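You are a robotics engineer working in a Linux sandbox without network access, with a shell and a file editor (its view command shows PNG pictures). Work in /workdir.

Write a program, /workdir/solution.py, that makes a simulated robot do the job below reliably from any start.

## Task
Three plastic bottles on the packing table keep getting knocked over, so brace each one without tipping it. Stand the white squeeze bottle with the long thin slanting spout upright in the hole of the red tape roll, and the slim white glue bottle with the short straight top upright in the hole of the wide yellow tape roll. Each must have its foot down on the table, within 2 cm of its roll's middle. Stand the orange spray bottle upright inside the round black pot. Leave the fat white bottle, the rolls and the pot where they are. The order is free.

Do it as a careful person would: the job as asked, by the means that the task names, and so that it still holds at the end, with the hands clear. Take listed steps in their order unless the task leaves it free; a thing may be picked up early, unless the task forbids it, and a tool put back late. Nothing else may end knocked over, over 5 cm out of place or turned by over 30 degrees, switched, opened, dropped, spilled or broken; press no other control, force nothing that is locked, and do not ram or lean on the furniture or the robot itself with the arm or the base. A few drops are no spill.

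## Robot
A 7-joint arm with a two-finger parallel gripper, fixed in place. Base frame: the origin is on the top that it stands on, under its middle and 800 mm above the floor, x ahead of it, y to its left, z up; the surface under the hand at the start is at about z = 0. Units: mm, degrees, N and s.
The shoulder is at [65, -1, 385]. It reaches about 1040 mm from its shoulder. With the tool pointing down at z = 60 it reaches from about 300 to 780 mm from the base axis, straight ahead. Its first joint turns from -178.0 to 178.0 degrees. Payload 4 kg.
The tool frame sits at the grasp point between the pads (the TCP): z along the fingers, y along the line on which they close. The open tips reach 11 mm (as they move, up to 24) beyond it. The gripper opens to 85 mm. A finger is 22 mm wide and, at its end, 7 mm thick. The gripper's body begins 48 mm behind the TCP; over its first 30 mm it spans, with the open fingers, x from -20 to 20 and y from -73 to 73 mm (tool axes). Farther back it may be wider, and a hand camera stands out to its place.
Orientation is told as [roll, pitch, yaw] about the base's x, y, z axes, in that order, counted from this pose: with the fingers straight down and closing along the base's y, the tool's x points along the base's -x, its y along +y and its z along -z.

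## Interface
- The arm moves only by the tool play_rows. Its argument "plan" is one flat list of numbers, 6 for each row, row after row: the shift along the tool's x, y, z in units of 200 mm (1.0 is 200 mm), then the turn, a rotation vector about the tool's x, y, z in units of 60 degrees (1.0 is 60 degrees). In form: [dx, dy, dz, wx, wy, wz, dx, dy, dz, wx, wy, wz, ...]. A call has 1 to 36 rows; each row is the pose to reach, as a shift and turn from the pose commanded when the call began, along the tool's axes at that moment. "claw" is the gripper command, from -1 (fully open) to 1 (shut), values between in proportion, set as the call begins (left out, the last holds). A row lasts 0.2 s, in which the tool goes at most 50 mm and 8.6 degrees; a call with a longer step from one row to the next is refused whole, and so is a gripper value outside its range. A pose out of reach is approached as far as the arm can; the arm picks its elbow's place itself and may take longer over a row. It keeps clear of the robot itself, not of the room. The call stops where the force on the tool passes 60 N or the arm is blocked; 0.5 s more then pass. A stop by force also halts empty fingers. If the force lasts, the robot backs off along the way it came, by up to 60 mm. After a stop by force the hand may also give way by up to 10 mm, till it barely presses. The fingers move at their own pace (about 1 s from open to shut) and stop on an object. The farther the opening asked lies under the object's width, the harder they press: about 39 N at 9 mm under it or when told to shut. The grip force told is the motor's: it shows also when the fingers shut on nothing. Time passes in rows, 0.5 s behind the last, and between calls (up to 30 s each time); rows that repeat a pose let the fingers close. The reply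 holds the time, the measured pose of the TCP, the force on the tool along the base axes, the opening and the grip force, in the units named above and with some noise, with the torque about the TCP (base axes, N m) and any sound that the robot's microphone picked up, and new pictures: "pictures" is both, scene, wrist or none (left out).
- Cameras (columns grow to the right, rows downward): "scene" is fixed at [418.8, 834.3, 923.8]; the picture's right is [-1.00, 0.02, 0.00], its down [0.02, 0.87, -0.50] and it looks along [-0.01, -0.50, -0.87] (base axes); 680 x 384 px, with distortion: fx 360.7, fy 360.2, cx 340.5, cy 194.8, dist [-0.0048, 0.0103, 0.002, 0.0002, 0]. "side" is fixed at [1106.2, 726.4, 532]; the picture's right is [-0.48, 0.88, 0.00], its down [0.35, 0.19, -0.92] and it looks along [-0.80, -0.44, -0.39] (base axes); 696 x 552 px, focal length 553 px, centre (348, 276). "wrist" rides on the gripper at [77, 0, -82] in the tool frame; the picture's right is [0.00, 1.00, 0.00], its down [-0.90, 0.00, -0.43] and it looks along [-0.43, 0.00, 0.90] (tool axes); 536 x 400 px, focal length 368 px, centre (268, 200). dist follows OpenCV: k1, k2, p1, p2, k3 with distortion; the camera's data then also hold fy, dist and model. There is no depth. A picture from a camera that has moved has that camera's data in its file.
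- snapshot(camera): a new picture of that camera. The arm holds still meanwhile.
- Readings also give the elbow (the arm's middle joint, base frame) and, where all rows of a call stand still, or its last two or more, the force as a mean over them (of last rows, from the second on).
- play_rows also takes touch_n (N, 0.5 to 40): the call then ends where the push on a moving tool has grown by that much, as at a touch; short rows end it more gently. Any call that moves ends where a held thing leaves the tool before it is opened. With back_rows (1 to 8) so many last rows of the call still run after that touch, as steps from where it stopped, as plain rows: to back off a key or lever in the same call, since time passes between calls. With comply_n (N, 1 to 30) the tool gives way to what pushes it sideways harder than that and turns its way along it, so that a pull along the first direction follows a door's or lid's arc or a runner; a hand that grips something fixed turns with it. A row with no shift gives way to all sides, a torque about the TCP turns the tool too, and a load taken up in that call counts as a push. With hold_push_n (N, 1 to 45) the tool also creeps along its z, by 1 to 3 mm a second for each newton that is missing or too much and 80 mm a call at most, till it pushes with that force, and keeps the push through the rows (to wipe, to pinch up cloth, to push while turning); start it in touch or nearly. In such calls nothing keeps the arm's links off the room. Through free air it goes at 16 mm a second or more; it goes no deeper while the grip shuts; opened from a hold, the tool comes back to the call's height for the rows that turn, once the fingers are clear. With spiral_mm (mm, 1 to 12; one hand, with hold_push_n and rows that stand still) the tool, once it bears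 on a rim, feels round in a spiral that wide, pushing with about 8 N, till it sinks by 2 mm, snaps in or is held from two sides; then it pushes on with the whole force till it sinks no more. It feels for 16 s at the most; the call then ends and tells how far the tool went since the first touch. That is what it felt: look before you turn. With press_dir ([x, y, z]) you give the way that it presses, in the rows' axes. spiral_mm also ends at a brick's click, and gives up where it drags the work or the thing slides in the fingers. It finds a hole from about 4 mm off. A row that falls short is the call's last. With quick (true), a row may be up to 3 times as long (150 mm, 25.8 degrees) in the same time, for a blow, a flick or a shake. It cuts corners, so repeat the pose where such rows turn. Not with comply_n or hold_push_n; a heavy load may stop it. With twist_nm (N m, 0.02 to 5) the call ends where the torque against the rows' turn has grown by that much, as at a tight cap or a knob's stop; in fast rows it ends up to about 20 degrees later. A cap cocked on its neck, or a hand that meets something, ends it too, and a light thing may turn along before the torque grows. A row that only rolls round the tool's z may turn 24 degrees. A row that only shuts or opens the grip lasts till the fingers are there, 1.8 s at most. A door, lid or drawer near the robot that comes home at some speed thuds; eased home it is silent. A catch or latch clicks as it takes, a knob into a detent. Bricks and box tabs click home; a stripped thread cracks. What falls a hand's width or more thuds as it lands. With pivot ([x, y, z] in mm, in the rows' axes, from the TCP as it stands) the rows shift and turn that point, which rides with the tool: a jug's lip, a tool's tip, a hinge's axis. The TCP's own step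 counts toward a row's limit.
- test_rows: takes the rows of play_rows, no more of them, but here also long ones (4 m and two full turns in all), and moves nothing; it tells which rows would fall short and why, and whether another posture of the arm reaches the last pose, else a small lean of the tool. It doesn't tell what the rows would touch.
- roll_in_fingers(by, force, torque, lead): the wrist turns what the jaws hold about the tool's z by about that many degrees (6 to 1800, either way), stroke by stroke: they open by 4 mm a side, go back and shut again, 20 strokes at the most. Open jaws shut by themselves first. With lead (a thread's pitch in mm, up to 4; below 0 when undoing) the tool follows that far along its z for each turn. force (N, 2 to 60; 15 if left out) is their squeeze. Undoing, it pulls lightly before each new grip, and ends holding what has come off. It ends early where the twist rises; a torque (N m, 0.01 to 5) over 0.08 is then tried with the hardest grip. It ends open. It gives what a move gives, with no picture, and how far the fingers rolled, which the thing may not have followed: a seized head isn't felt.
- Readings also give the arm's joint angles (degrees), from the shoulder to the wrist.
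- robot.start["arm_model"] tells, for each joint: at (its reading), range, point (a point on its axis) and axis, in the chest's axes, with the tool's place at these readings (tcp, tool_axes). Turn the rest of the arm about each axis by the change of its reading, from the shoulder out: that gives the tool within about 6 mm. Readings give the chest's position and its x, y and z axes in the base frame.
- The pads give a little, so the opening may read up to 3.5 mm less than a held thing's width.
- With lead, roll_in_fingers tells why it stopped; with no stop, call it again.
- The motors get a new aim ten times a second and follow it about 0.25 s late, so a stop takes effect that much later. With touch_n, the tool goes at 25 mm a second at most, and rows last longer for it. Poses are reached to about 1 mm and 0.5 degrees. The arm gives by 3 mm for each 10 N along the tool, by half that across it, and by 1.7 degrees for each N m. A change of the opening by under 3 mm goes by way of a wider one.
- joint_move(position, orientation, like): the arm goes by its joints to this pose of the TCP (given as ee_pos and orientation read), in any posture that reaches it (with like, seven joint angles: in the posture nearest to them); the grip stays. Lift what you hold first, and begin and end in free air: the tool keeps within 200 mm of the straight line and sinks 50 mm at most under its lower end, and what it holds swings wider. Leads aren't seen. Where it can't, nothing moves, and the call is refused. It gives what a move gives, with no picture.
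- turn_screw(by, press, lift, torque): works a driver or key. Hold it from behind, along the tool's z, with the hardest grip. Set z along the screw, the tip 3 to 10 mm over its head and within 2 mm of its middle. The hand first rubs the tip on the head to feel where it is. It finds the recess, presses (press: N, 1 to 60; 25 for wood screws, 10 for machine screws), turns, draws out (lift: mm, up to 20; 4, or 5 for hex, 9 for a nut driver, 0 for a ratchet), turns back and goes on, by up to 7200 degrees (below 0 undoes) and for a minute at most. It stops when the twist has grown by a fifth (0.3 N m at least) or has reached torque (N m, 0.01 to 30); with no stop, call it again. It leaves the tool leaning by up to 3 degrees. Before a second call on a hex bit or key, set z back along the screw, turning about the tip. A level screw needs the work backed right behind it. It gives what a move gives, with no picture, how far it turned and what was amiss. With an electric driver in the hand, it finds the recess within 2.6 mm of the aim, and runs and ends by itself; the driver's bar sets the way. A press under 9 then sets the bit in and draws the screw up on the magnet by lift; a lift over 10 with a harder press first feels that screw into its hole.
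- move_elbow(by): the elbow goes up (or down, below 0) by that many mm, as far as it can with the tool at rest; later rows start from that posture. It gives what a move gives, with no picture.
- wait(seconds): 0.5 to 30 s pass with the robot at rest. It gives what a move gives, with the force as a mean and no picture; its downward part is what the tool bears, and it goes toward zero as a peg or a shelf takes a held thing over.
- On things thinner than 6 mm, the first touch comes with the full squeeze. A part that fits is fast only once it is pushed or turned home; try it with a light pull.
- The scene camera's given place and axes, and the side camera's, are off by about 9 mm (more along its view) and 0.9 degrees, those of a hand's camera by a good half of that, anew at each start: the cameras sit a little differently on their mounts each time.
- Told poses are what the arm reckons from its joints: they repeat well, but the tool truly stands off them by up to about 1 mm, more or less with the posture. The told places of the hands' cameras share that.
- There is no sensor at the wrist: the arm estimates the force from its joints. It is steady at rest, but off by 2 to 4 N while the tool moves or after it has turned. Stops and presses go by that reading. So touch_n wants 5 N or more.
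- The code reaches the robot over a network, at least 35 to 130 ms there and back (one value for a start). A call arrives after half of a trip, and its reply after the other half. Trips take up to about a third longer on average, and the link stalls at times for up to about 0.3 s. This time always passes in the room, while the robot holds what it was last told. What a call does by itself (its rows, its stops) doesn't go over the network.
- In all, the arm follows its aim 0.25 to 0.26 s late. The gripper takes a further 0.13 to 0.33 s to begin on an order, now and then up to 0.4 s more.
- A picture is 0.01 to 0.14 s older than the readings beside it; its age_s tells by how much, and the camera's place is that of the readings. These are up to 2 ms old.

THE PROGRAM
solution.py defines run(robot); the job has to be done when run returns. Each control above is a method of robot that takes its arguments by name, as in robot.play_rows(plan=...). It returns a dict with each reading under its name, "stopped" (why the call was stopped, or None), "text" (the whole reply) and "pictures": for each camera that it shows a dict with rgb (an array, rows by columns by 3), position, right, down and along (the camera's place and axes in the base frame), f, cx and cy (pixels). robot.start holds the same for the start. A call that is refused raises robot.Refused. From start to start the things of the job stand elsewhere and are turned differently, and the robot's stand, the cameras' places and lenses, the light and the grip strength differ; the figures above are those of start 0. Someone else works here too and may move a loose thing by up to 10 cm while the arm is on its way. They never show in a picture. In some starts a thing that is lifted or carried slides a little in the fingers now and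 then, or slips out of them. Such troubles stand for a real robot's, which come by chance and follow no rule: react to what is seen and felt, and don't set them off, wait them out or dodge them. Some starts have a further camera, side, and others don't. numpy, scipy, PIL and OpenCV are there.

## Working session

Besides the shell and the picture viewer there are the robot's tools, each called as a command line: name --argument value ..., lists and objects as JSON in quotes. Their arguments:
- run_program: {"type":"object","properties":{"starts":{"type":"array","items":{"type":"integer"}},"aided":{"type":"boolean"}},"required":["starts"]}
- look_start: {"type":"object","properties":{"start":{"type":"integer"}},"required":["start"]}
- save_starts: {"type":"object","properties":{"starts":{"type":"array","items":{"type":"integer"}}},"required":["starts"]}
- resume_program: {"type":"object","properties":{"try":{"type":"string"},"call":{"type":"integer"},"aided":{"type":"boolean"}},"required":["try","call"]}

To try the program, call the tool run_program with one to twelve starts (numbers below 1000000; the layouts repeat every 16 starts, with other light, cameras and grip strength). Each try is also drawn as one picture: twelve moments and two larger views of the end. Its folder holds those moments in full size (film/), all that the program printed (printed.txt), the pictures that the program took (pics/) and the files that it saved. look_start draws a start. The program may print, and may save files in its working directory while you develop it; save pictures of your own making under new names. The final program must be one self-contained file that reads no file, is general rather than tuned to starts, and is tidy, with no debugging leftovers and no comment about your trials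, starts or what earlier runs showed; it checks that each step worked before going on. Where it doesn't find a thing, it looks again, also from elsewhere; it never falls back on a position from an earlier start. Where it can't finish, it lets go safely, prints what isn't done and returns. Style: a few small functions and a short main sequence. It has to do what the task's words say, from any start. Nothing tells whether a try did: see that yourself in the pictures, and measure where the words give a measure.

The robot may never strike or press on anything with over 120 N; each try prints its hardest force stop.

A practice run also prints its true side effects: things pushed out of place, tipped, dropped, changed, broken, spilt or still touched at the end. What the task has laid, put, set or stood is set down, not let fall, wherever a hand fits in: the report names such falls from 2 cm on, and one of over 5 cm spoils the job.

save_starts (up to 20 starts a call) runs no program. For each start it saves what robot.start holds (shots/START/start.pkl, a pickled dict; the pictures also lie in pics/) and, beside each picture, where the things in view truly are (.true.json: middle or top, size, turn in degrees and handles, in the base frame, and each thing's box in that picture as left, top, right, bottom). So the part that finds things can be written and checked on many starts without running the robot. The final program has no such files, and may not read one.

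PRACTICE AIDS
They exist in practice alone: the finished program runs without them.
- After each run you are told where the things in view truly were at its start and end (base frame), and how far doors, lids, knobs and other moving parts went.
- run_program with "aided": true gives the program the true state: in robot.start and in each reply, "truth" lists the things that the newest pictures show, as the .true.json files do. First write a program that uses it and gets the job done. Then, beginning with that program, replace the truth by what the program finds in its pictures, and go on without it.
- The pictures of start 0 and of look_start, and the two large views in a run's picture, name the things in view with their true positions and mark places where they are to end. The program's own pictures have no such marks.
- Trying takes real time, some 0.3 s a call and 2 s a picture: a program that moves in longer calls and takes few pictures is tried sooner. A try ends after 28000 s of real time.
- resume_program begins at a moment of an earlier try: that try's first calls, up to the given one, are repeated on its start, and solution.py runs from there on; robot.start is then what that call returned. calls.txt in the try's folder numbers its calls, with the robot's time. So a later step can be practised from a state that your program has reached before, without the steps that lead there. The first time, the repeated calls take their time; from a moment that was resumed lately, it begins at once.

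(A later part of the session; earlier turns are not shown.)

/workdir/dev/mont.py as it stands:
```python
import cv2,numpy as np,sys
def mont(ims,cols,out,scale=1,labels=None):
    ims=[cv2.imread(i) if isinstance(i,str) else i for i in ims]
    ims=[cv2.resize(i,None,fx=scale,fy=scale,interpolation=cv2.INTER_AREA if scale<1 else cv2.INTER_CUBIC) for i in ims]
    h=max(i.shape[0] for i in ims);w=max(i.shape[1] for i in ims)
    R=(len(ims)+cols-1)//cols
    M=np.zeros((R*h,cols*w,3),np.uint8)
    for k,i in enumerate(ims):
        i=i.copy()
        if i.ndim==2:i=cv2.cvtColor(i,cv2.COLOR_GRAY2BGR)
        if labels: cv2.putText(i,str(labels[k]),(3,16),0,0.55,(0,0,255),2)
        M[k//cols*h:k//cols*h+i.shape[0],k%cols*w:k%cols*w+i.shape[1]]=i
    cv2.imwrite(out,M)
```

View /workdir/v/t3.png

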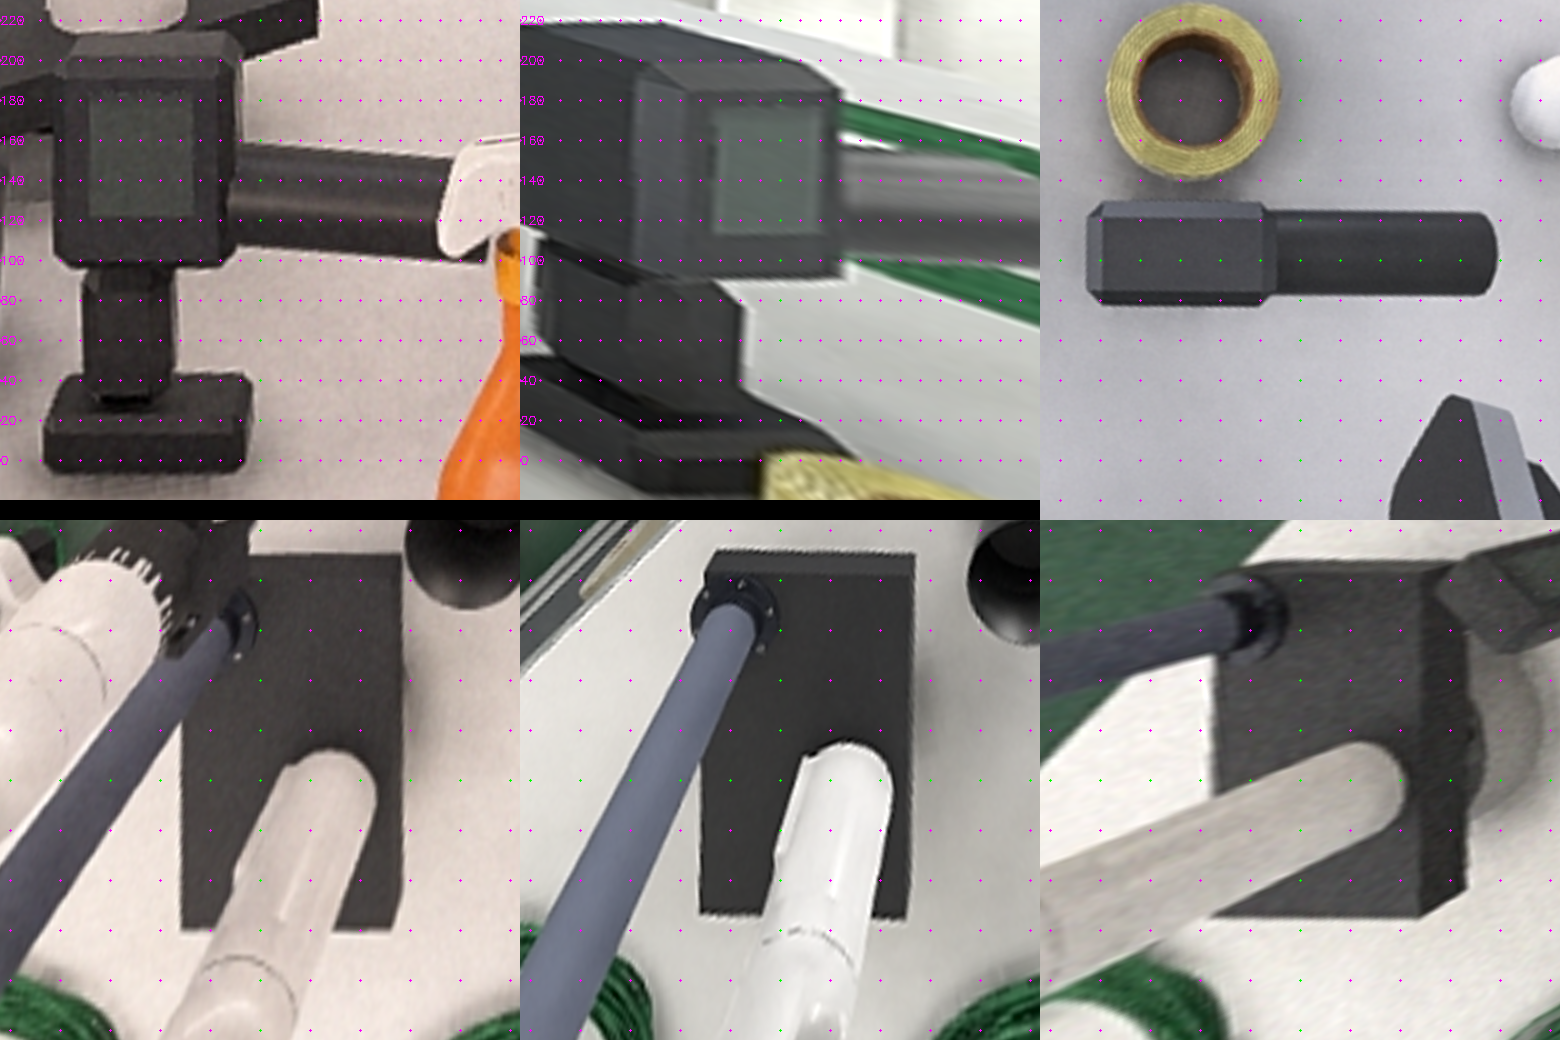

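```bash
cd /workdir/dev; cat > p1_shapes.py <<'E'
"""Stand three bottles upright in their holders: two tape rolls and a pot.

Things are found by fitting their outlines to pictures of the wrist camera.
A thing's place is [x, y, z, yaw] of the middle of its foot; the tool's pose is
(position, axes). Units are mm and degrees; pixels are complex numbers.
"""
import cv2
import numpy as np
from scipy import ndimage
from scipy.spatial.transform import Rotation


# ---------------------------------------------------------------- shapes

def ring(z, radius, across=None):
    angle = np.linspace(0, 2 * np.pi, 32, endpoint=False)
    return np.c_[radius * np.cos(angle), (across or radius) * np.sin(angle), np.full(32, z)]


def lathe(*rings):
    """Convex parts between successive rings (z, radius[, radius across])."""
    return [np.vstack([ring(*low), ring(*high)]) for low, high in zip(rings, rings[1:])]


def slab(half, *corners):
    """A convex part with these (x, z) corners, reaching `half` to either side."""
    return [np.array([(x, y, z) for x, z in corners for y in (-half, half)], float)]


def box(xs, ys, zs):
    return [np.array([(x, y, z) for x in xs for y in ys for z in zs], float)]


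SHAPES = {
    "squeeze bottle": lathe((0, 28), (84, 28), (110, 13), (116, 13)) + lathe((116, 16), (130, 16))
    + slab(2.5, (-3, 130), (3, 130), (3, 162), (-3, 164))
    + slab(2.5, (3, 162), (-3, 164), (20, 179), (21, 173))
    + slab(2.5, (20, 179), (21, 173), (68, 183), (67, 188)),
    "glue bottle": lathe((0, 30), (98, 30), (116, 12), (135, 12)),
    "spray bottle": lathe((0, 41, 26), (80, 41, 26), (142, 13.5), (163, 13.5))
    + lathe((163, 16.5), (180, 16.5))
    + slab(6, (37, 156), (45, 156), (46, 172), (39, 200), (30, 200))
    + slab(11, (44, 201), (44, 225), (-28, 224), (-41, 190), (-36, 180))
    + box((44, 58), (-8, 8), (207, 223)),
    "fat bottle": lathe((0, 47), (128, 47), (165, 19), (172, 19)) + lathe((172, 22), (190, 22)),
    "red roll": lathe((0, 50), (48, 50)),
    "yellow roll": lathe((0, 55), (50, 55)),
    "pot": lathe((0, 53), (100, 64.5)),
    "coder": box((-108, -8), (-25, 25), (0, 25)) + box((-90, -45), (-20, 20), (25, 105))
    + box((-105, -12), (-24, 24), (105, 203)) + box((-12, 110), (-20, 20), (110, 150)),
    "tray": [part for side in (-1, 1) for k in range(-2, 2) for part in
             box((123 * side, 135 * side), (100 * k, 100 * k + 100), (0, 115))
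             + box((67.5 * k, 67.5 * k + 67.5), (188 * side, 200 * side), (0, 115))],
    "stand": box((-80, 130), (-140, 215), (0, 105)) + [lathe((0, 35), (700, 35))[0] + (-58, 167, 0)]
    + [lathe((0, 60), (450, 60))[0] + (60, 0, 0)],
}
PADS = box((-11, 11), (42.5, 49.5), (-26, 11.5)) + box((-11, 11), (-49.5, -42.5), (-26, 11.5))
WHITE, DARK, RED, ORANGE, YELLOW, BLUE, OTHER = range(1, 8)
COLOURS = {"red roll": RED, "yellow roll": YELLOW, "pot": DARK, "spray bottle": ORANGE,
           "coder": DARK, "tray": BLUE}


def filled(parts):
    """Points about 6 mm apart on all lines between the corners of each part."""
    lines = [np.linspace(part[:, None], part[None], int(np.ptp(part, axis=0).max() / 4) + 2)
             for part in parts]
    points = np.vstack([line.reshape(-1, 3) for line in lines])
    return points[np.unique((points / 6).round() @ (1, 1e3, 1e6), return_index=True)[1]]


CLOUDS = {name: filled(parts) for name, parts in SHAPES.items()}


def placed(points, place):
    return Rotation.from_euler("z", place[3], degrees=True).apply(points) + place[:3]


def cloud(things, without=()):
    return np.vstack([placed(CLOUDS[name], place) for name, place in things.items()
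                      if name not in without])


def grid(*ranges):
    return np.stack(np.meshgrid(*ranges, indexing="ij"), axis=-1).astype(float)


CELL = 10
TABLE = grid(np.arange(-400, 1200, CELL), np.arange(-1000, 1200, CELL), [0])[:, :, 0]


def cell(points):
    index = np.round((points[..., :2] - TABLE[0, 0, :2]) / CELL).astype(int)
    return tuple(index[..., k].clip(0, TABLE.shape[k] - 1) for k in (0, 1))


def relief(points):
    """Height of the highest point over each cell of the table."""
    heights = np.zeros(TABLE.shape[:2])
    np.maximum.at(heights, cell(points), points[:, 2])
    return heights


def hand_links(opening):
    """One half of hand and wrist in tool axes, as rounded bars.

    Each row is: y and z of one end, y and z of the other, radius, least and greatest x.
    """
    y = opening / 2
    z = np.sqrt(57.5 ** 2 - (y - 5.5) ** 2) - 44
    knuckle = 1.25 * z - 87.6
    return np.array([
        [y + 3.5, z + 8, y + 3.5, z - 26, 3.5, -11, 11], [y + 9, z - 5, y + 9, z - 30, 4.5, -9, 9],
        [y + 8, z - 30, y + 26, z - 40, 6, -14, 14], [y + 26, z - 40, 62, knuckle, 6, -14, 14],
        [y + 8, z - 33, 13, -78, 6.5, -20, 20], [62, knuckle, 30, -84, 7, -14, 14],
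        [0, -68, 10, -85, 20, -20, 20], [0, -95, 22, -90, 18, -22, 22],
        [0, -103, 5, -103, 19, -58, 0], [0, -103, 5, -103, 19, 62, 98],
        [0, -120, 1, -120, 14, 0, 70], [0, -130, 0, -280, 38, -38, 38],
        [0, -300, 0, -320, 50, -48, 48]])


E
cat > p2_see.py <<'E'
# ---------------------------------------------------------------- seeing

def colour_classes(rgb):
    hue, saturation, value = cv2.split(cv2.cvtColor(rgb, cv2.COLOR_RGB2HSV))
    chroma = saturation * value
    tests = {RED: ((hue < 11) | (hue > 340)) & (saturation > 0.4) & (chroma > 30),
             ORANGE: (hue < 42) & (saturation > 0.55) & (chroma > 40),
             YELLOW: (hue > 38) & (hue < 72) & (saturation > 0.27) & (chroma > 25),
             BLUE: (hue > 190) & (hue < 245) & (saturation > 0.5) & (chroma > 25),
             WHITE: (saturation < 0.27) & (value > 105),
             DARK: (value <= 105) & ((chroma < 9) | (abs(hue - 140) > 50))}
    return np.select(list(tests.values()), list(tests), OTHER).astype(np.uint8)


def read(image, pixels):
    rows, columns = image.shape[:2]
    return image[pixels.imag.clip(0, rows - 1).astype(int), pixels.real.clip(0, columns - 1).astype(int)]


class View:
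    """A wrist picture. `mount` corrects the camera's told place: a shift and a turn."""

    def __init__(self, picture, tool, opening, mount):
        self.picture, self.tool, self.mount = picture, tool, mount
        rgb = cv2.GaussianBlur(picture["rgb"].astype(np.float32), (0, 0), 0.8)
        down, right = np.gradient(rgb, axis=(0, 1))
        self.slope = right + 1j * down
        doubled, energy = (self.slope ** 2).mean(2), (abs(self.slope) ** 2).mean(2)
        self.edges = ndimage.gaussian_filter(doubled, 1.5) / (ndimage.gaussian_filter(energy, 1.5) + 3)
        self.colours = np.pad(colour_classes(rgb)[2:-2, 2:-2], 2)
        fingers = [np.vstack([box((x0, x1), (side * y - r, side * y + r), (z - r, z + r))[0]
                              for y, z in ((y0, z0), (y1, z1))])
                   for y0, z0, y1, z1, r, x0, x1 in hand_links(opening)[:5] for side in (-1, 1)]
        hidden = cv2.dilate(self.silhouette(self.on_tool(fingers))[0], np.ones((41, 41)))
        self.usable = (self.colours > 0) & (hidden == 0)

    def on_tool(self, parts):
        return [self.tool[0] + part @ self.tool[1].T for part in parts]

    def local(self, points):
        told = np.column_stack([self.picture[key] for key in ("right", "down", "along")])
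        turn = Rotation.from_rotvec(self.mount[3:], degrees=True).as_matrix()
        return (points - (self.picture["position"] + told @ self.mount[:3])) @ (told @ turn)

    def project(self, points):
        x, y, z = np.moveaxis(self.local(points), -1, 0)
        return (x + 1j * y) * (self.picture["f"] / z.clip(1)) + complex(self.picture["cx"], self.picture["cy"])

    def silhouette(self, parts):
        """The mask that the parts cover, and the corners round each part in turn."""
        mask, hulls = np.zeros_like(self.colours), []
        for part in parts:
            if self.local(part)[:, 2].min() > 10:
                pixels = self.project(part).view(float).reshape(-1, 2)
                hull = cv2.convexHull(pixels.astype(np.float32), returnPoints=False)[:, 0]
                cv2.fillConvexPoly(mask, pixels[hull].astype(np.int32), 1)
                hulls.append(part[np.r_[hull, hull[0]]])
        return mask, hulls

    def outline(self, parts, spacing=5):
        """Points on the outline of the parts, and its outward normals in the picture."""
        mask, hulls = self.silhouette(parts)
        points, normals = [np.zeros((0, 3))], [np.zeros(0, complex)]
        for hull in hulls:
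            way = np.r_[0, np.linalg.norm(np.diff(hull, axis=0), axis=1).cumsum()]
            marks = np.arange(spacing / 2, way[-1], spacing)
            points.append(np.column_stack([np.interp(marks, way, axis) for axis in hull.T]))
            sides = np.diff(self.project(hull))[np.searchsorted(way, marks) - 1]
            normals.append(-1j * sides / abs(sides))
        points, normals = np.vstack(points), np.concatenate(normals)
        outer = read(mask * (self.colours > 0), self.project(points) + 2 * normals) == 0
        return points[outer], normals[outer]

    def visible_outline(self, name, place, heights):
        """The outline of a thing, less what lies behind the relief `heights`."""
        points, normals = self.outline([placed(part, place) for part in SHAPES[name]], 12 if name == "tray" else 5)
        rays = np.linspace(points, self.picture["position"], 70)[2:]
        seen = (heights[cell(rays)] <= rays[..., 2]).all(0)
        return points[seen], normals[seen]

    def shows(self, point, margin):
        x, y, z = self.local(point)
        half = np.array([self.picture["cx"], self.picture["cy"]]) * z / self.picture["f"]
        return z > 0 and (np.abs([x, y]) < half + margin).all()

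    def agreement(self, pixels, normals, colour):
        """Up to 1 where an edge runs along the outline with this colour inside it."""
        along = (read(self.edges, pixels) * normals.conj() ** 2).real
        return along * (read(self.colours, pixels - 2 * normals) == colour)

    def nearest_edges(self, points, normals, colour, reach):
        """The likeliest edge within `reach` pixels across the outline, and a weight for it."""
        steps = np.arange(-reach, reach + 0.1, 0.5)
        pixels = self.project(points)[:, None] + steps * normals[:, None]
        at = [pixels.imag - 0.5, pixels.real - 0.5]
        slopes = np.array([ndimage.map_coordinates(self.slope[..., k], at, order=1) for k in range(3)])
        strength = np.linalg.norm((slopes * normals.conj()[:, None]).real, axis=0)
        strength = ndimage.gaussian_filter1d(strength, 1, axis=1)
        merit = strength / (strength + 4) * np.exp(-(steps / reach) ** 2)
        merit *= strength == ndimage.maximum_filter1d(strength, 3, axis=1, mode="constant", cval=1e3)
        merit *= read(self.colours, pixels - 1.5 * normals[:, None]) == colour
        return pixels[np.arange(len(pixels)), merit.argmax(1)], merit.max(1)


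def likeness(views, name, place, heights, shifts=np.zeros((1, 3))):
    """How well the pictures show the thing at `place` plus each shift, from 0 to 1."""
    total, count = np.zeros(len(shifts)), 20
    for view in views:
        if view.shows(place[:3] + (0, 0, 60), 150):
            points, normals = view.visible_outline(name, place, heights)
            pixels = view.project(points + shifts[:, None])
            usable = read(view.usable, pixels)
            total += (view.agreement(pixels, normals, COLOURS.get(name, WHITE)) * usable).sum(1)
            count = count + usable.sum(1)
    return total / count


def best_around(views, name, places, heights, reach, step):
    """The best (likeness, place) within reach of each place, best first."""
    line = np.arange(-reach, reach + 1, step)
    shifts, found = grid(line, line, [0]).reshape(-1, 3), []
    for place in places:
        values = likeness(views, name, place, heights, shifts)
        found.append((values.max(), place + np.r_[shifts[values.argmax()], 0]))
    return sorted(found, key=lambda pair: -pair[0])


def coloured_spots(views, name, spots):
    """The spots that have the thing's colour nearby in most of the pictures."""
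    line = np.arange(-48, 49, 12)
    probes = spots[:, None] + grid(line, line, [45]).reshape(-1, 3)
    seen = np.array([read(view.colours * view.usable, view.project(probes)) for view in views])
    votes = (seen == COLOURS.get(name, WHITE)).sum(0)
    return spots[(votes > 0.5 * (seen > 0).sum(0)).any(1)]


def search(views, things, name, spots):
    """The best place for a thing within 50 mm of the spots."""
    heights = relief(cloud(things, [name]))
    yaws = range(0, 360, 10) if name in ("squeeze bottle", "spray bottle", "coder", "tray") else [0]
    coarse = [np.r_[spot, yaw] for spot in coloured_spots(views, name, spots)
              for yaw in ([0] if "bottle" in name else yaws)]
    fine = [np.r_[place[:3], yaw] for _, place in best_around(views, name, coarse, heights * 0, 49, 7)[:4]
            for yaw in (yaws if "bottle" in name else place[3] + np.arange(-6, 7, 3))]
    return best_around(views, name, fine, heights, 12, 3)


def robust_step(residuals, values, spread):
    """One Gauss-Newton step on `values` (changed in place) that discounts outliers."""
    errors, weights = residuals()
    slopes = []
    for array, k in values:
        array[k] += 0.01
        slopes.append((residuals()[0] - errors) / 0.01)
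        array[k] -= 0.01
    slopes, step = np.array(slopes), np.zeros(len(values))
    for _ in range(8):
        weighted = slopes * weights / (1 + ((errors + step @ slopes) / spread) ** 2)
        step = -np.linalg.solve(weighted @ slopes.T + 0.1 * np.eye(len(step)), weighted @ errors)
    for (array, k), change in zip(values, step):
        array[k] += change


def refine(views, things, names, calibrate=False):
    """Draw the things' outlines onto the pictures' edges; if asked, also by moving the camera."""
    values = [(things[name], k) for name in names for k in (0, 1, 3)]
    values += [(views[0].mount, k) for k in range(6) if calibrate]
    heights = {name: relief(cloud(things, [name])) for name in names}
    for reach in (7, 5, 3, 3):
        matches = []
        for view in views:
            for name in names:
                points, normals = view.visible_outline(name, things[name], heights[name])
                pixels, weights = view.nearest_edges(points, normals, COLOURS.get(name, WHITE), reach)
                own = placed(points - things[name][:3], np.r_[0, 0, 0, -things[name][3]])
                matches.append((view, own, things[name], normals, pixels, weights * read(view.usable, pixels)))
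            if calibrate:
                points, normals = view.outline(view.on_tool(PADS))
                matches.append((view, points, np.zeros(4), normals, *view.nearest_edges(points, normals, DARK, reach)))

        def residuals():
            return np.hstack([[((view.project(placed(own, place)) - pixels) * normals.conj()).real, weights]
                              for view, own, place, normals, pixels, weights in matches if weights.any()])
        robust_step(residuals, values, reach / 4)


E
cat > lib.py <<'E'
import sys,time,pickle,glob
from mont import mont
for f in sorted(glob.glob('/workdir/dev/p[0-9]_*.py')): exec(compile(open(f).read(),f,'exec'))
NM={'wash':'squeeze bottle','glue':'glue bottle','spray':'spray bottle','red':'red roll','yellow':'yellow roll','pot':'pot','coder':'coder','fat':'fat bottle','tray':'tray'}
def tpose(r): return np.array(r["ee_pos"]), Rotation.from_euler("xyz", r["orientation"], degrees=True).as_matrix() @ np.diag([-1.,1,-1])
def oldlog(run):
    L=pickle.load(open(run,'rb')); mount=np.zeros(6); out=[]
    for l in L:
        if 'W' in l:
            v=View(l['pictures']['wrist'],tpose(l['now']),l['now']['gripper_width'],mount); v.tag=l['tag']
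            v.T={NM[k]:np.r_[p,y] for k,(p,y) in l['W'].items()}; v.T['coder'][3]+=90; v.T['stand']=np.zeros(4)
            if not out or v.tag!='survey' or np.linalg.norm(out[-1].tool[0]-v.tool[0])>5: out.append(v)
    return out
def draw(v,things,k=1,pads=False):
    im=cv2.resize(v.picture['rgb'][...,::-1],None,fx=k,fy=k,interpolation=cv2.INTER_CUBIC)
    P=[v.visible_outline(n,p,relief(cloud(things,[n])))[0] for n,p in things.items()]
    if pads: P.append(v.outline(v.on_tool(PADS),2)[0])
    for u in v.project(np.vstack(P)):
        if abs(u)<3000: cv2.circle(im,(int(u.real*k),int(u.imag*k)),1 if k>1 else 0,(255,0,255) if read(v.usable,np.array([u]))[0] else (0,255,0),-1)
    return im
E
cat > t6.py <<'E'
from lib import *
t=time.time(); V=oldlog('../runs/008_start9/log.pkl'); print(time.time()-t,{k:len(v) for k,v in CLOUDS.items()})
S=[v for v in V if v.tag=='survey']; T=S[-1].T
line=np.arange(-10,10.1,1); sh=grid(line,line,line).reshape(-1,3); tot=0
for v in S:
    p,n=v.outline(v.on_tool(PADS),3); A=np.column_stack([v.picture[k] for k in ("right","down","along")])
    tot=tot+(read(v.edges,v.project(p-(sh@A.T)[:,None]))*n.conj()**2).real.mean(1)
S[0].mount[:3]=sh[tot.argmax()]; print(S[0].mount,tot.max()/len(S))
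W={k:p.copy() for k,p in T.items()}
t=time.time(); refine(S,W,[n for n in W if n!='stand'],True); print(time.time()-t,S[0].mount.round(2))
for n in W: print(n,(W[n]-T[n]).round(1))
mont([draw(v,W,1.6,True) for v in S[1:]],2,'../v/t3.png')
E
python3 t6.py
```

```text
0.8255634307861328 {'squeeze bottle': 1557, 'glue bottle': 1749, 'spray bottle': 2534, 'fat bottle': 5014, 'red roll': 1979, 'yellow roll': 2415, 'pot': 4860, 'coder': 1322, 'tray': 4216, 'stand': 33045}
[ 1.  2. -1.  0.  0.  0.] 0.6518182790586744
0.7424848079681396 [ 0.4   3.69 -1.    0.25 -0.   -0.45]
squeeze bottle [ 2.4  3.4  0.  -1.7]
glue bottle [ 4.   1.1  0.  -3.4]
spray bottle [ 3.   2.   0.  -3.9]
red roll [ 1.9  3.4  0.  -1.7]
yellow roll [ 1.8  3.3  0.  -2.6]
pot [ 1.7  2.9  0.  -2.5]
coder [ 0.8  1.4  0.  -0.3]
fat bottle [ 3.2  4.   0.  -0.8]
tray [ 3.5  4.2  0.  -0. ]
stand [0. 0. 0. 0.]
```

View /workdir/v/t3.png

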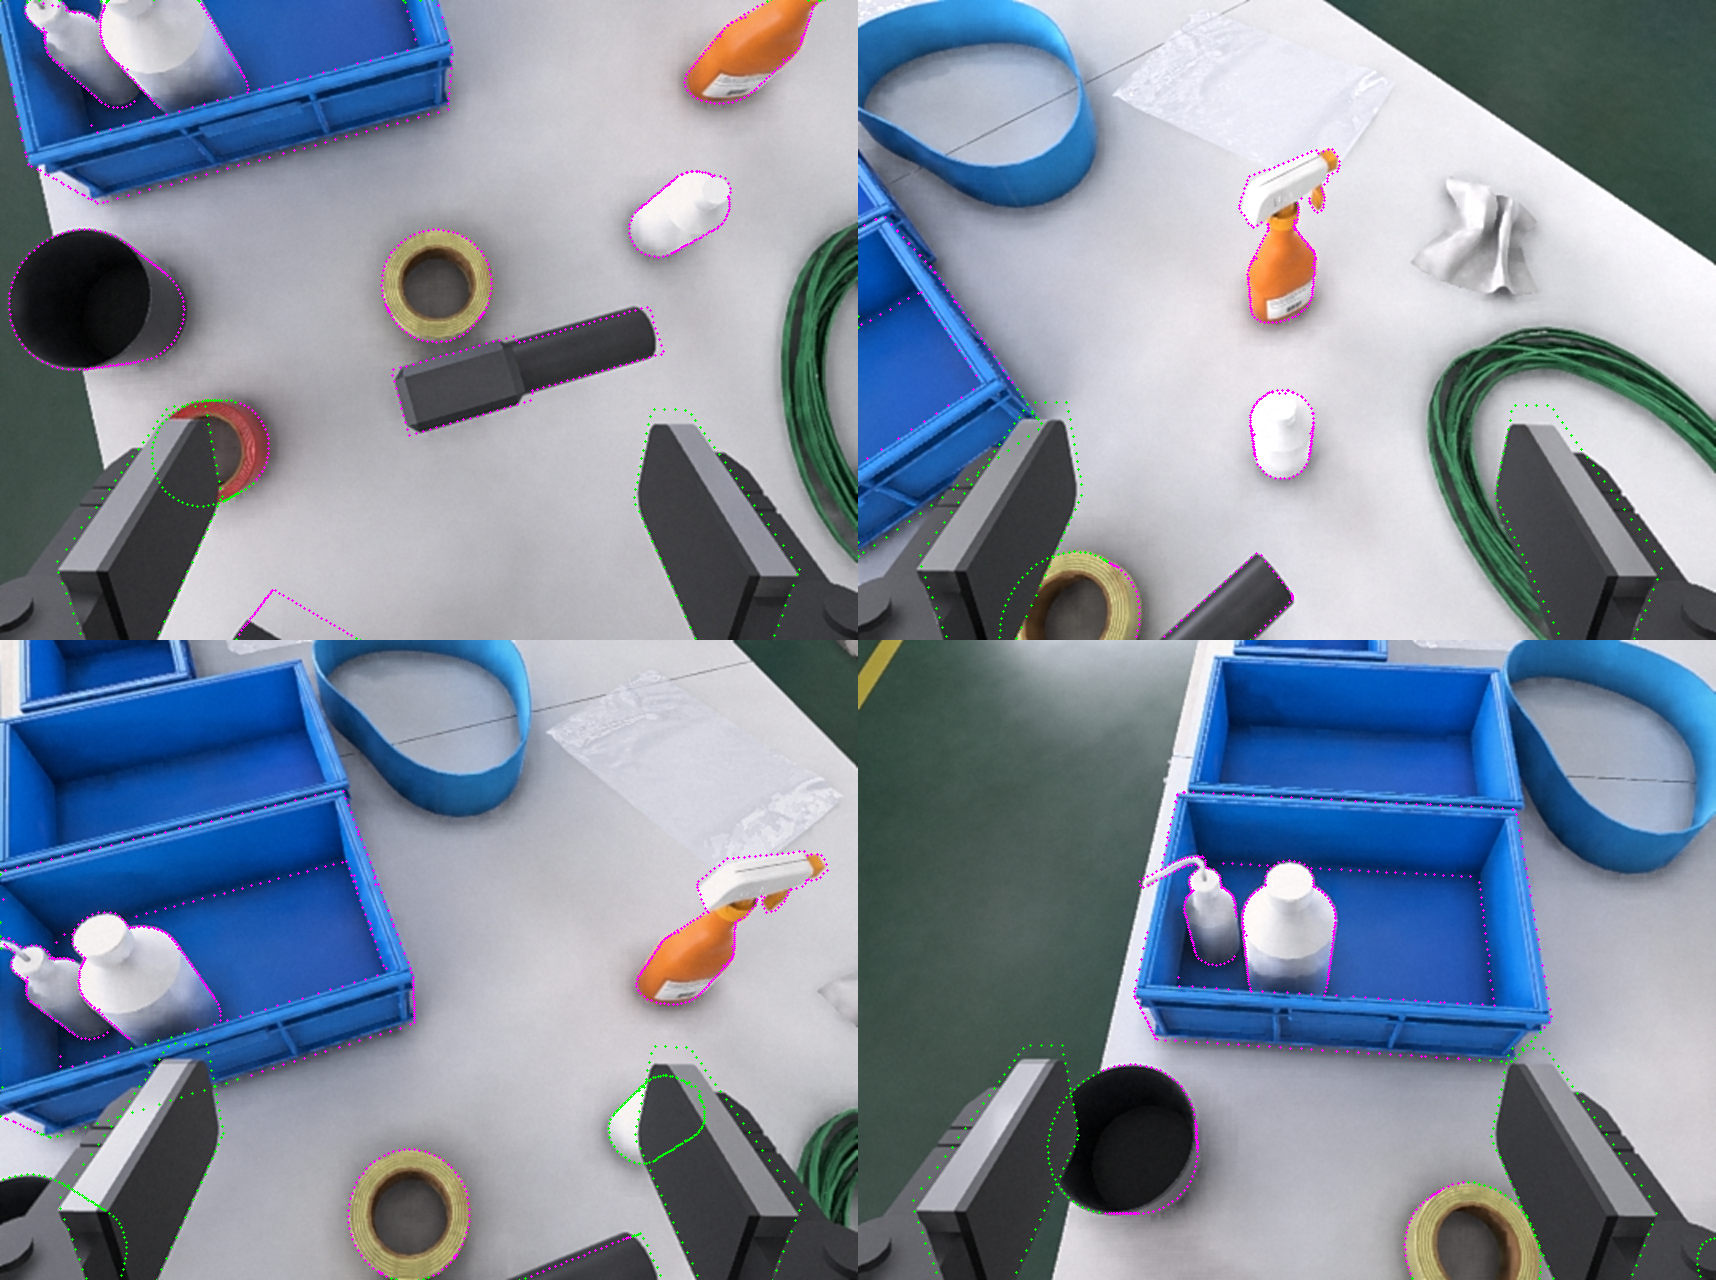

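```bash
cd /workdir/dev; cat > t7.py <<'E'
from lib import *
M={};RES={};acc=[0,0,0];N=0
for run in sorted(glob.glob('../runs/00[78]*/log.pkl')):
    V=oldlog(run); T0=[v for v in V if v.tag=='survey'][-1].T
    S=[v for v in V if v.tag=='survey' or v.tag.split()[1] in('pre','high','at')]
    mount=S[0].mount; names=['red roll','yellow roll','pot','glue bottle','squeeze bottle','spray bottle','fat bottle']
    for reach in (10,7,5,3,3):
        m=[]
        for v in S:
            if reach>5 and v.tag.endswith(' at'): continue
            for n in names:
                if np.abs(v.T[n]-T0[n]).max()>.1 or not v.shows(v.T[n][:3]+(0,0,60),60): continue
                p,nr=v.visible_outline(n,v.T[n],relief(cloud(v.T,[n,'stand'])))
                px,w=v.nearest_edges(p,nr,COLOURS.get(n,WHITE),reach*(2 if v.tag.endswith(' at') else 1)); w=w*read(v.usable,px)
                m.append((v,p,nr,px,w,n))
        res=lambda: np.hstack([[((v.project(p)-px)*nr.conj()).real,w] for v,p,nr,px,w,n in m])
        robust_step(res,[(mount,k) for k in range(6)],reach/4)
    M[run]=mount.copy(); print(run[8:-8],mount.round(2))
    for v,p,nr,px,w,n in m:
        e=-((v.project(p)-px)*nr.conj()).real*v.local(p)[:,2]/368.4
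        RES.setdefault(n,[]).append(np.c_[p[:,2]-v.T[n][2],e,v.local(p)[:,2]][w>.3])
    v=S[0]
    z,x=np.meshgrid(np.arange(-35,20,.1),np.arange(20,-20,-.1))
    for i,P in enumerate((np.stack([x,x*0+42.5,z],-1),np.stack([x,x*0-42.5,z],-1),np.stack([x*0+11,x+46,z],-1))):
        u=v.project(v.on_tool([P])[0]); acc[i]=acc[i]+cv2.remap(v.picture['rgb'],u.real.astype('f')-.5,u.imag.astype('f')-.5,1).astype(float)
    N+=1
pickle.dump(M,open('mounts.pkl','wb'))
for n,r in RES.items():
    r=np.vstack(r); print(n,[(z,round(float(np.median(r[abs(r[:,0]-z)<5,1])),1)) for z in range(0,230,10) if (abs(r[:,0]-z)<5).sum()>20])
ims=[(a/N*1.3).clip(0,255).astype(np.uint8) for a in acc]
for im in ims:
    for a in range(0,550,50):
        for b in range(0,400,50): cv2.circle(im,(a,b),2,(0,255,0) if a==350 or b==200 else (255,0,255),-1)
mont(ims,3,'../v/t3.png')
E
time python3 t7.py
```

```text
007_start0 [ 1.91  1.65 -7.49 -0.04 -0.12 -0.27]
007_start1 [-1.8   1.95  2.53  0.35  0.18 -0.27]
007_start2 [ 4.07 -0.24 -1.38  0.   -0.   -0.07]
007_start3 [ 2.78  2.59 -1.89 -0.34  0.08 -0.06]
007_start4 [ 0.81 -2.62 -4.4   0.2  -0.01  0.28]
007_start5 [ 3.49  3.87  0.48 -0.42 -0.08 -0.22]
008_start0 [ 1.64  1.12 -7.45 -0.08 -0.1  -0.26]
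008_start1 [-2.29  1.31  2.13  0.32  0.26 -0.21]
008_start10 [  1.17 -10.41   1.43   0.31   0.12  -0.08]
008_start12 [-0.74  1.55 -7.85  0.03 -0.08 -0.41]
008_start13 [-3.95  0.32  6.79  0.1  -0.2  -0.17]
008_start14 [ 4.91 -3.1   1.44  0.04 -0.18 -0.19]
008_start15 [ 1.38  1.72  3.63 -1.06 -0.17  0.58]
008_start5 [ 3.45  3.82  0.49 -0.42 -0.06 -0.2 ]
008_start6 [ 1.56  2.47 -0.15  0.3  -0.47 -0.32]
008_start8 [-2.25  2.62 -6.44 -0.06  0.56 -0.14]
008_start9 [-0.17  2.31 -1.48 -0.22  0.12 -0.47]
red roll [(0, -0.8), (10, -1.6), (20, -0.8), (30, -0.8), (40, -0.7), (50, -0.8)]
yellow roll [(0, -0.4), (10, -0.0), (20, -0.0), (30, -0.0), (40, -0.0), (50, -0.8)]
pot [(0, 0.9), (10, -0.8), (20, -0.8), (30, -1.6), (40, -1.6), (50, -0.8), (60, -0.8), (70, -0.8), (80, -0.7), (90, -0.7), (100, -0.0)]
squeeze bottle [(20, 0.0), (30, 0.0), (40, 0.5), (50, 0.5), (60, 0.5), (70, 0.5), (80, -0.0), (90, -0.7), (100, -0.0), (120, -0.0), (130, -0.7), (150, -0.0), (160, -0.8), (170, -0.3), (180, 0.0), (190, -0.0)]
spray bottle [(0, -0.9), (10, -0.0), (20, -0.0), (30, -0.0), (40, 0.0), (50, 0.4), (60, 0.8), (70, 0.9), (80, 0.5), (90, -0.0), (100, -0.9), (110, -0.9), (120, -0.8), (130, -1.1), (140, -0.6), (150, -0.0), (160, -0.6), (170, -0.2), (180, 0.0), (210, -0.8), (220, -1.4)]
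fat bottle [(30, 0.0), (40, 0.0), (50, 0.0), (60, 0.0), (70, 0.6), (80, 0.6), (90, 0.6), (100, 0.2), (110, 0.1), (120, 0.1), (130, 0.8), (140, 0.3), (150, -0.7), (160, -1.2), (170, 0.3), (180, 0.0), (190, -0.4)]
glue bottle [(0, -0.6), (10, 0.0), (20, 0.0), (30, 0.1), (40, 0.2), (50, 0.2), (60, 0.1), (70, 0.1), (80, 0.2), (90, 0.0), (100, 0.4), (120, -0.2), (130, -0.0)]
real	0m31.272s
user	0m28.713s
sys	0m1.251s
```

View /workdir/v/t3.png

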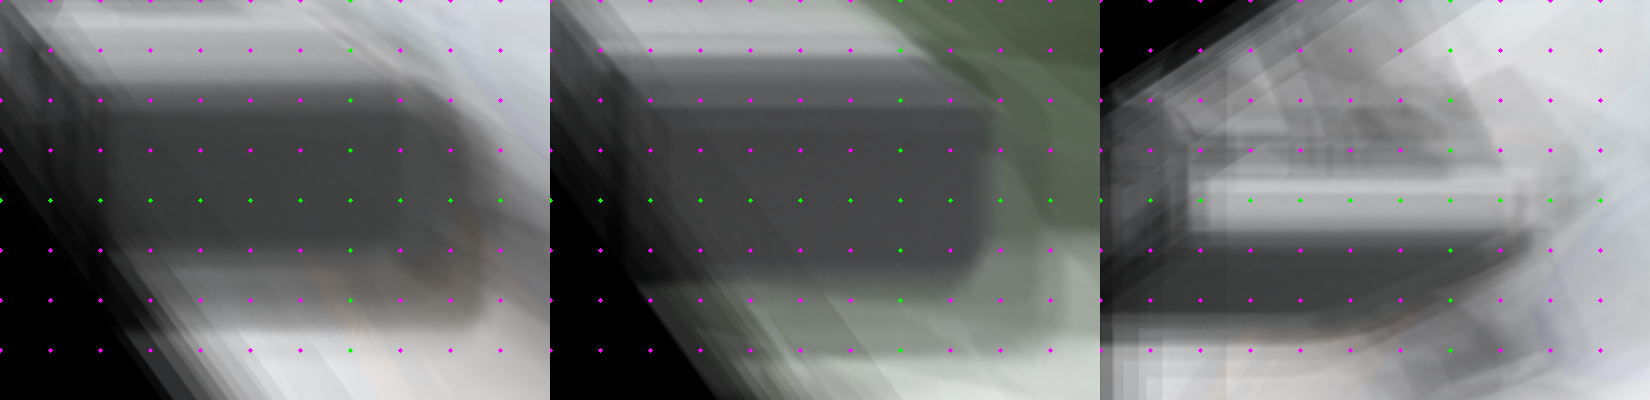

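```bash
cd /workdir/dev; cat > t8.py <<'E'
from lib import *
M=pickle.load(open('mounts.pkl','rb')); VS=[]
for run in M:
    l=[l for l in pickle.load(open(run,'rb')) if l['tag']=='survey'][1]
    VS.append(View(l['pictures']['wrist'],tpose(l['now']),85,M[run].copy())); VS[-1].m0=M[run]
q=np.array([42.5,49,10.5,-10.5,7.5,11,2,11.])
def pads(q): return [np.array([(x,s*y,z) for y in q[:2] for x,z in((q[2],-24),(q[2],q[4]),(q[6],q[7]),(q[3],q[5]),(q[3],-24))]) for s in(-1,1)]
from scipy.optimize import nnls
for reach in (9,7,5,4,3,3,3):
    m=[]
    for v in VS:
      for k in (0,1):
        C=v.on_tool(pads(q))[k]
        p,nr=v.outline([C],2); keep=((p-v.tool[0])@v.tool[1])[:,2]>-22; p,nr=p[keep],nr[keep]
        v.colours[:]=DARK
        px,w=v.nearest_edges(p,nr,DARK,reach)
        B=np.array([nnls(np.vstack([(C-x).T,np.ones(len(C))]),[0,0,0,1])[0] for x in p])
        m.append((v,k,B,nr,px,w))
    res=lambda: np.hstack([[((v.project(B@v.on_tool(pads(q))[k])-px)*nr.conj()).real,w] for v,k,B,nr,px,w in m]+[[(v.mount-v.m0)[:3]*.2,np.ones(3)*50] for v in VS])
    robust_step(res,[(q,k) for k in range(len(q))]+[(v.mount,k) for v in VS for k in range(3)],reach/4)
    print(q.round(1),np.median(abs(res()[0])))
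print(np.array([(v.mount-v.m0)[:3] for v in VS]).round(1).T)
import lib; lib.PADS=pads(q)
mont([draw(v,{'stand':np.zeros(4),'pot':np.zeros(4)},3,True)[700:] for v in VS[2:4]],1,'../v/t3.png')
E
time python3 t8.py
```

```text
[ 42.6  50.4   9.1 -11.   10.1  10.5   1.9  11.4] 0.287411713660472
[ 42.4  50.4   9.1 -10.6  10.2  10.    2.5  11.1] 0.19576146537435524
[ 42.2  50.2   9.4 -10.2   9.8   9.5   2.3  10.6] 0.10975989236761186
[ 42.1  50.    9.6 -10.    9.5   9.5   3.2  10.5] 0.08385673780669423
[42.  49.9  9.8 -9.7  9.3  9.2  3.1 10.1] 0.05728904008881102
[41.9 49.8  9.9 -9.6  9.1  8.9  3.6 10. ] 0.08495424121553671
[41.8 49.7 10.  -9.4  8.9  8.7  3.8  9.8] 0.065305997132734
[[ 0.4  0.9  0.2  1.  -1.2 -1.7  0.6  1.3  0.5  1.3  0.4  1.4 -0.5 -1.4
  -1.6  0.3  0.3]
 [-0.4  0.6 -0.6  0.1  0.5  0.4  0.1  1.  -0.9  0.5 -2.2  1.7 -1.   0.4
  -0.4 -0.4  0.2]
 [-0.1 -1.2  0.8  1.8  0.1  0.1 -0.1 -0.4 -0.9  0.1 -0.4 -0.8 -0.4  0.3
   0.7 -0.2  1. ]]
real	0m3.312s
user	0m3.754s
sys	0m0.311s
```

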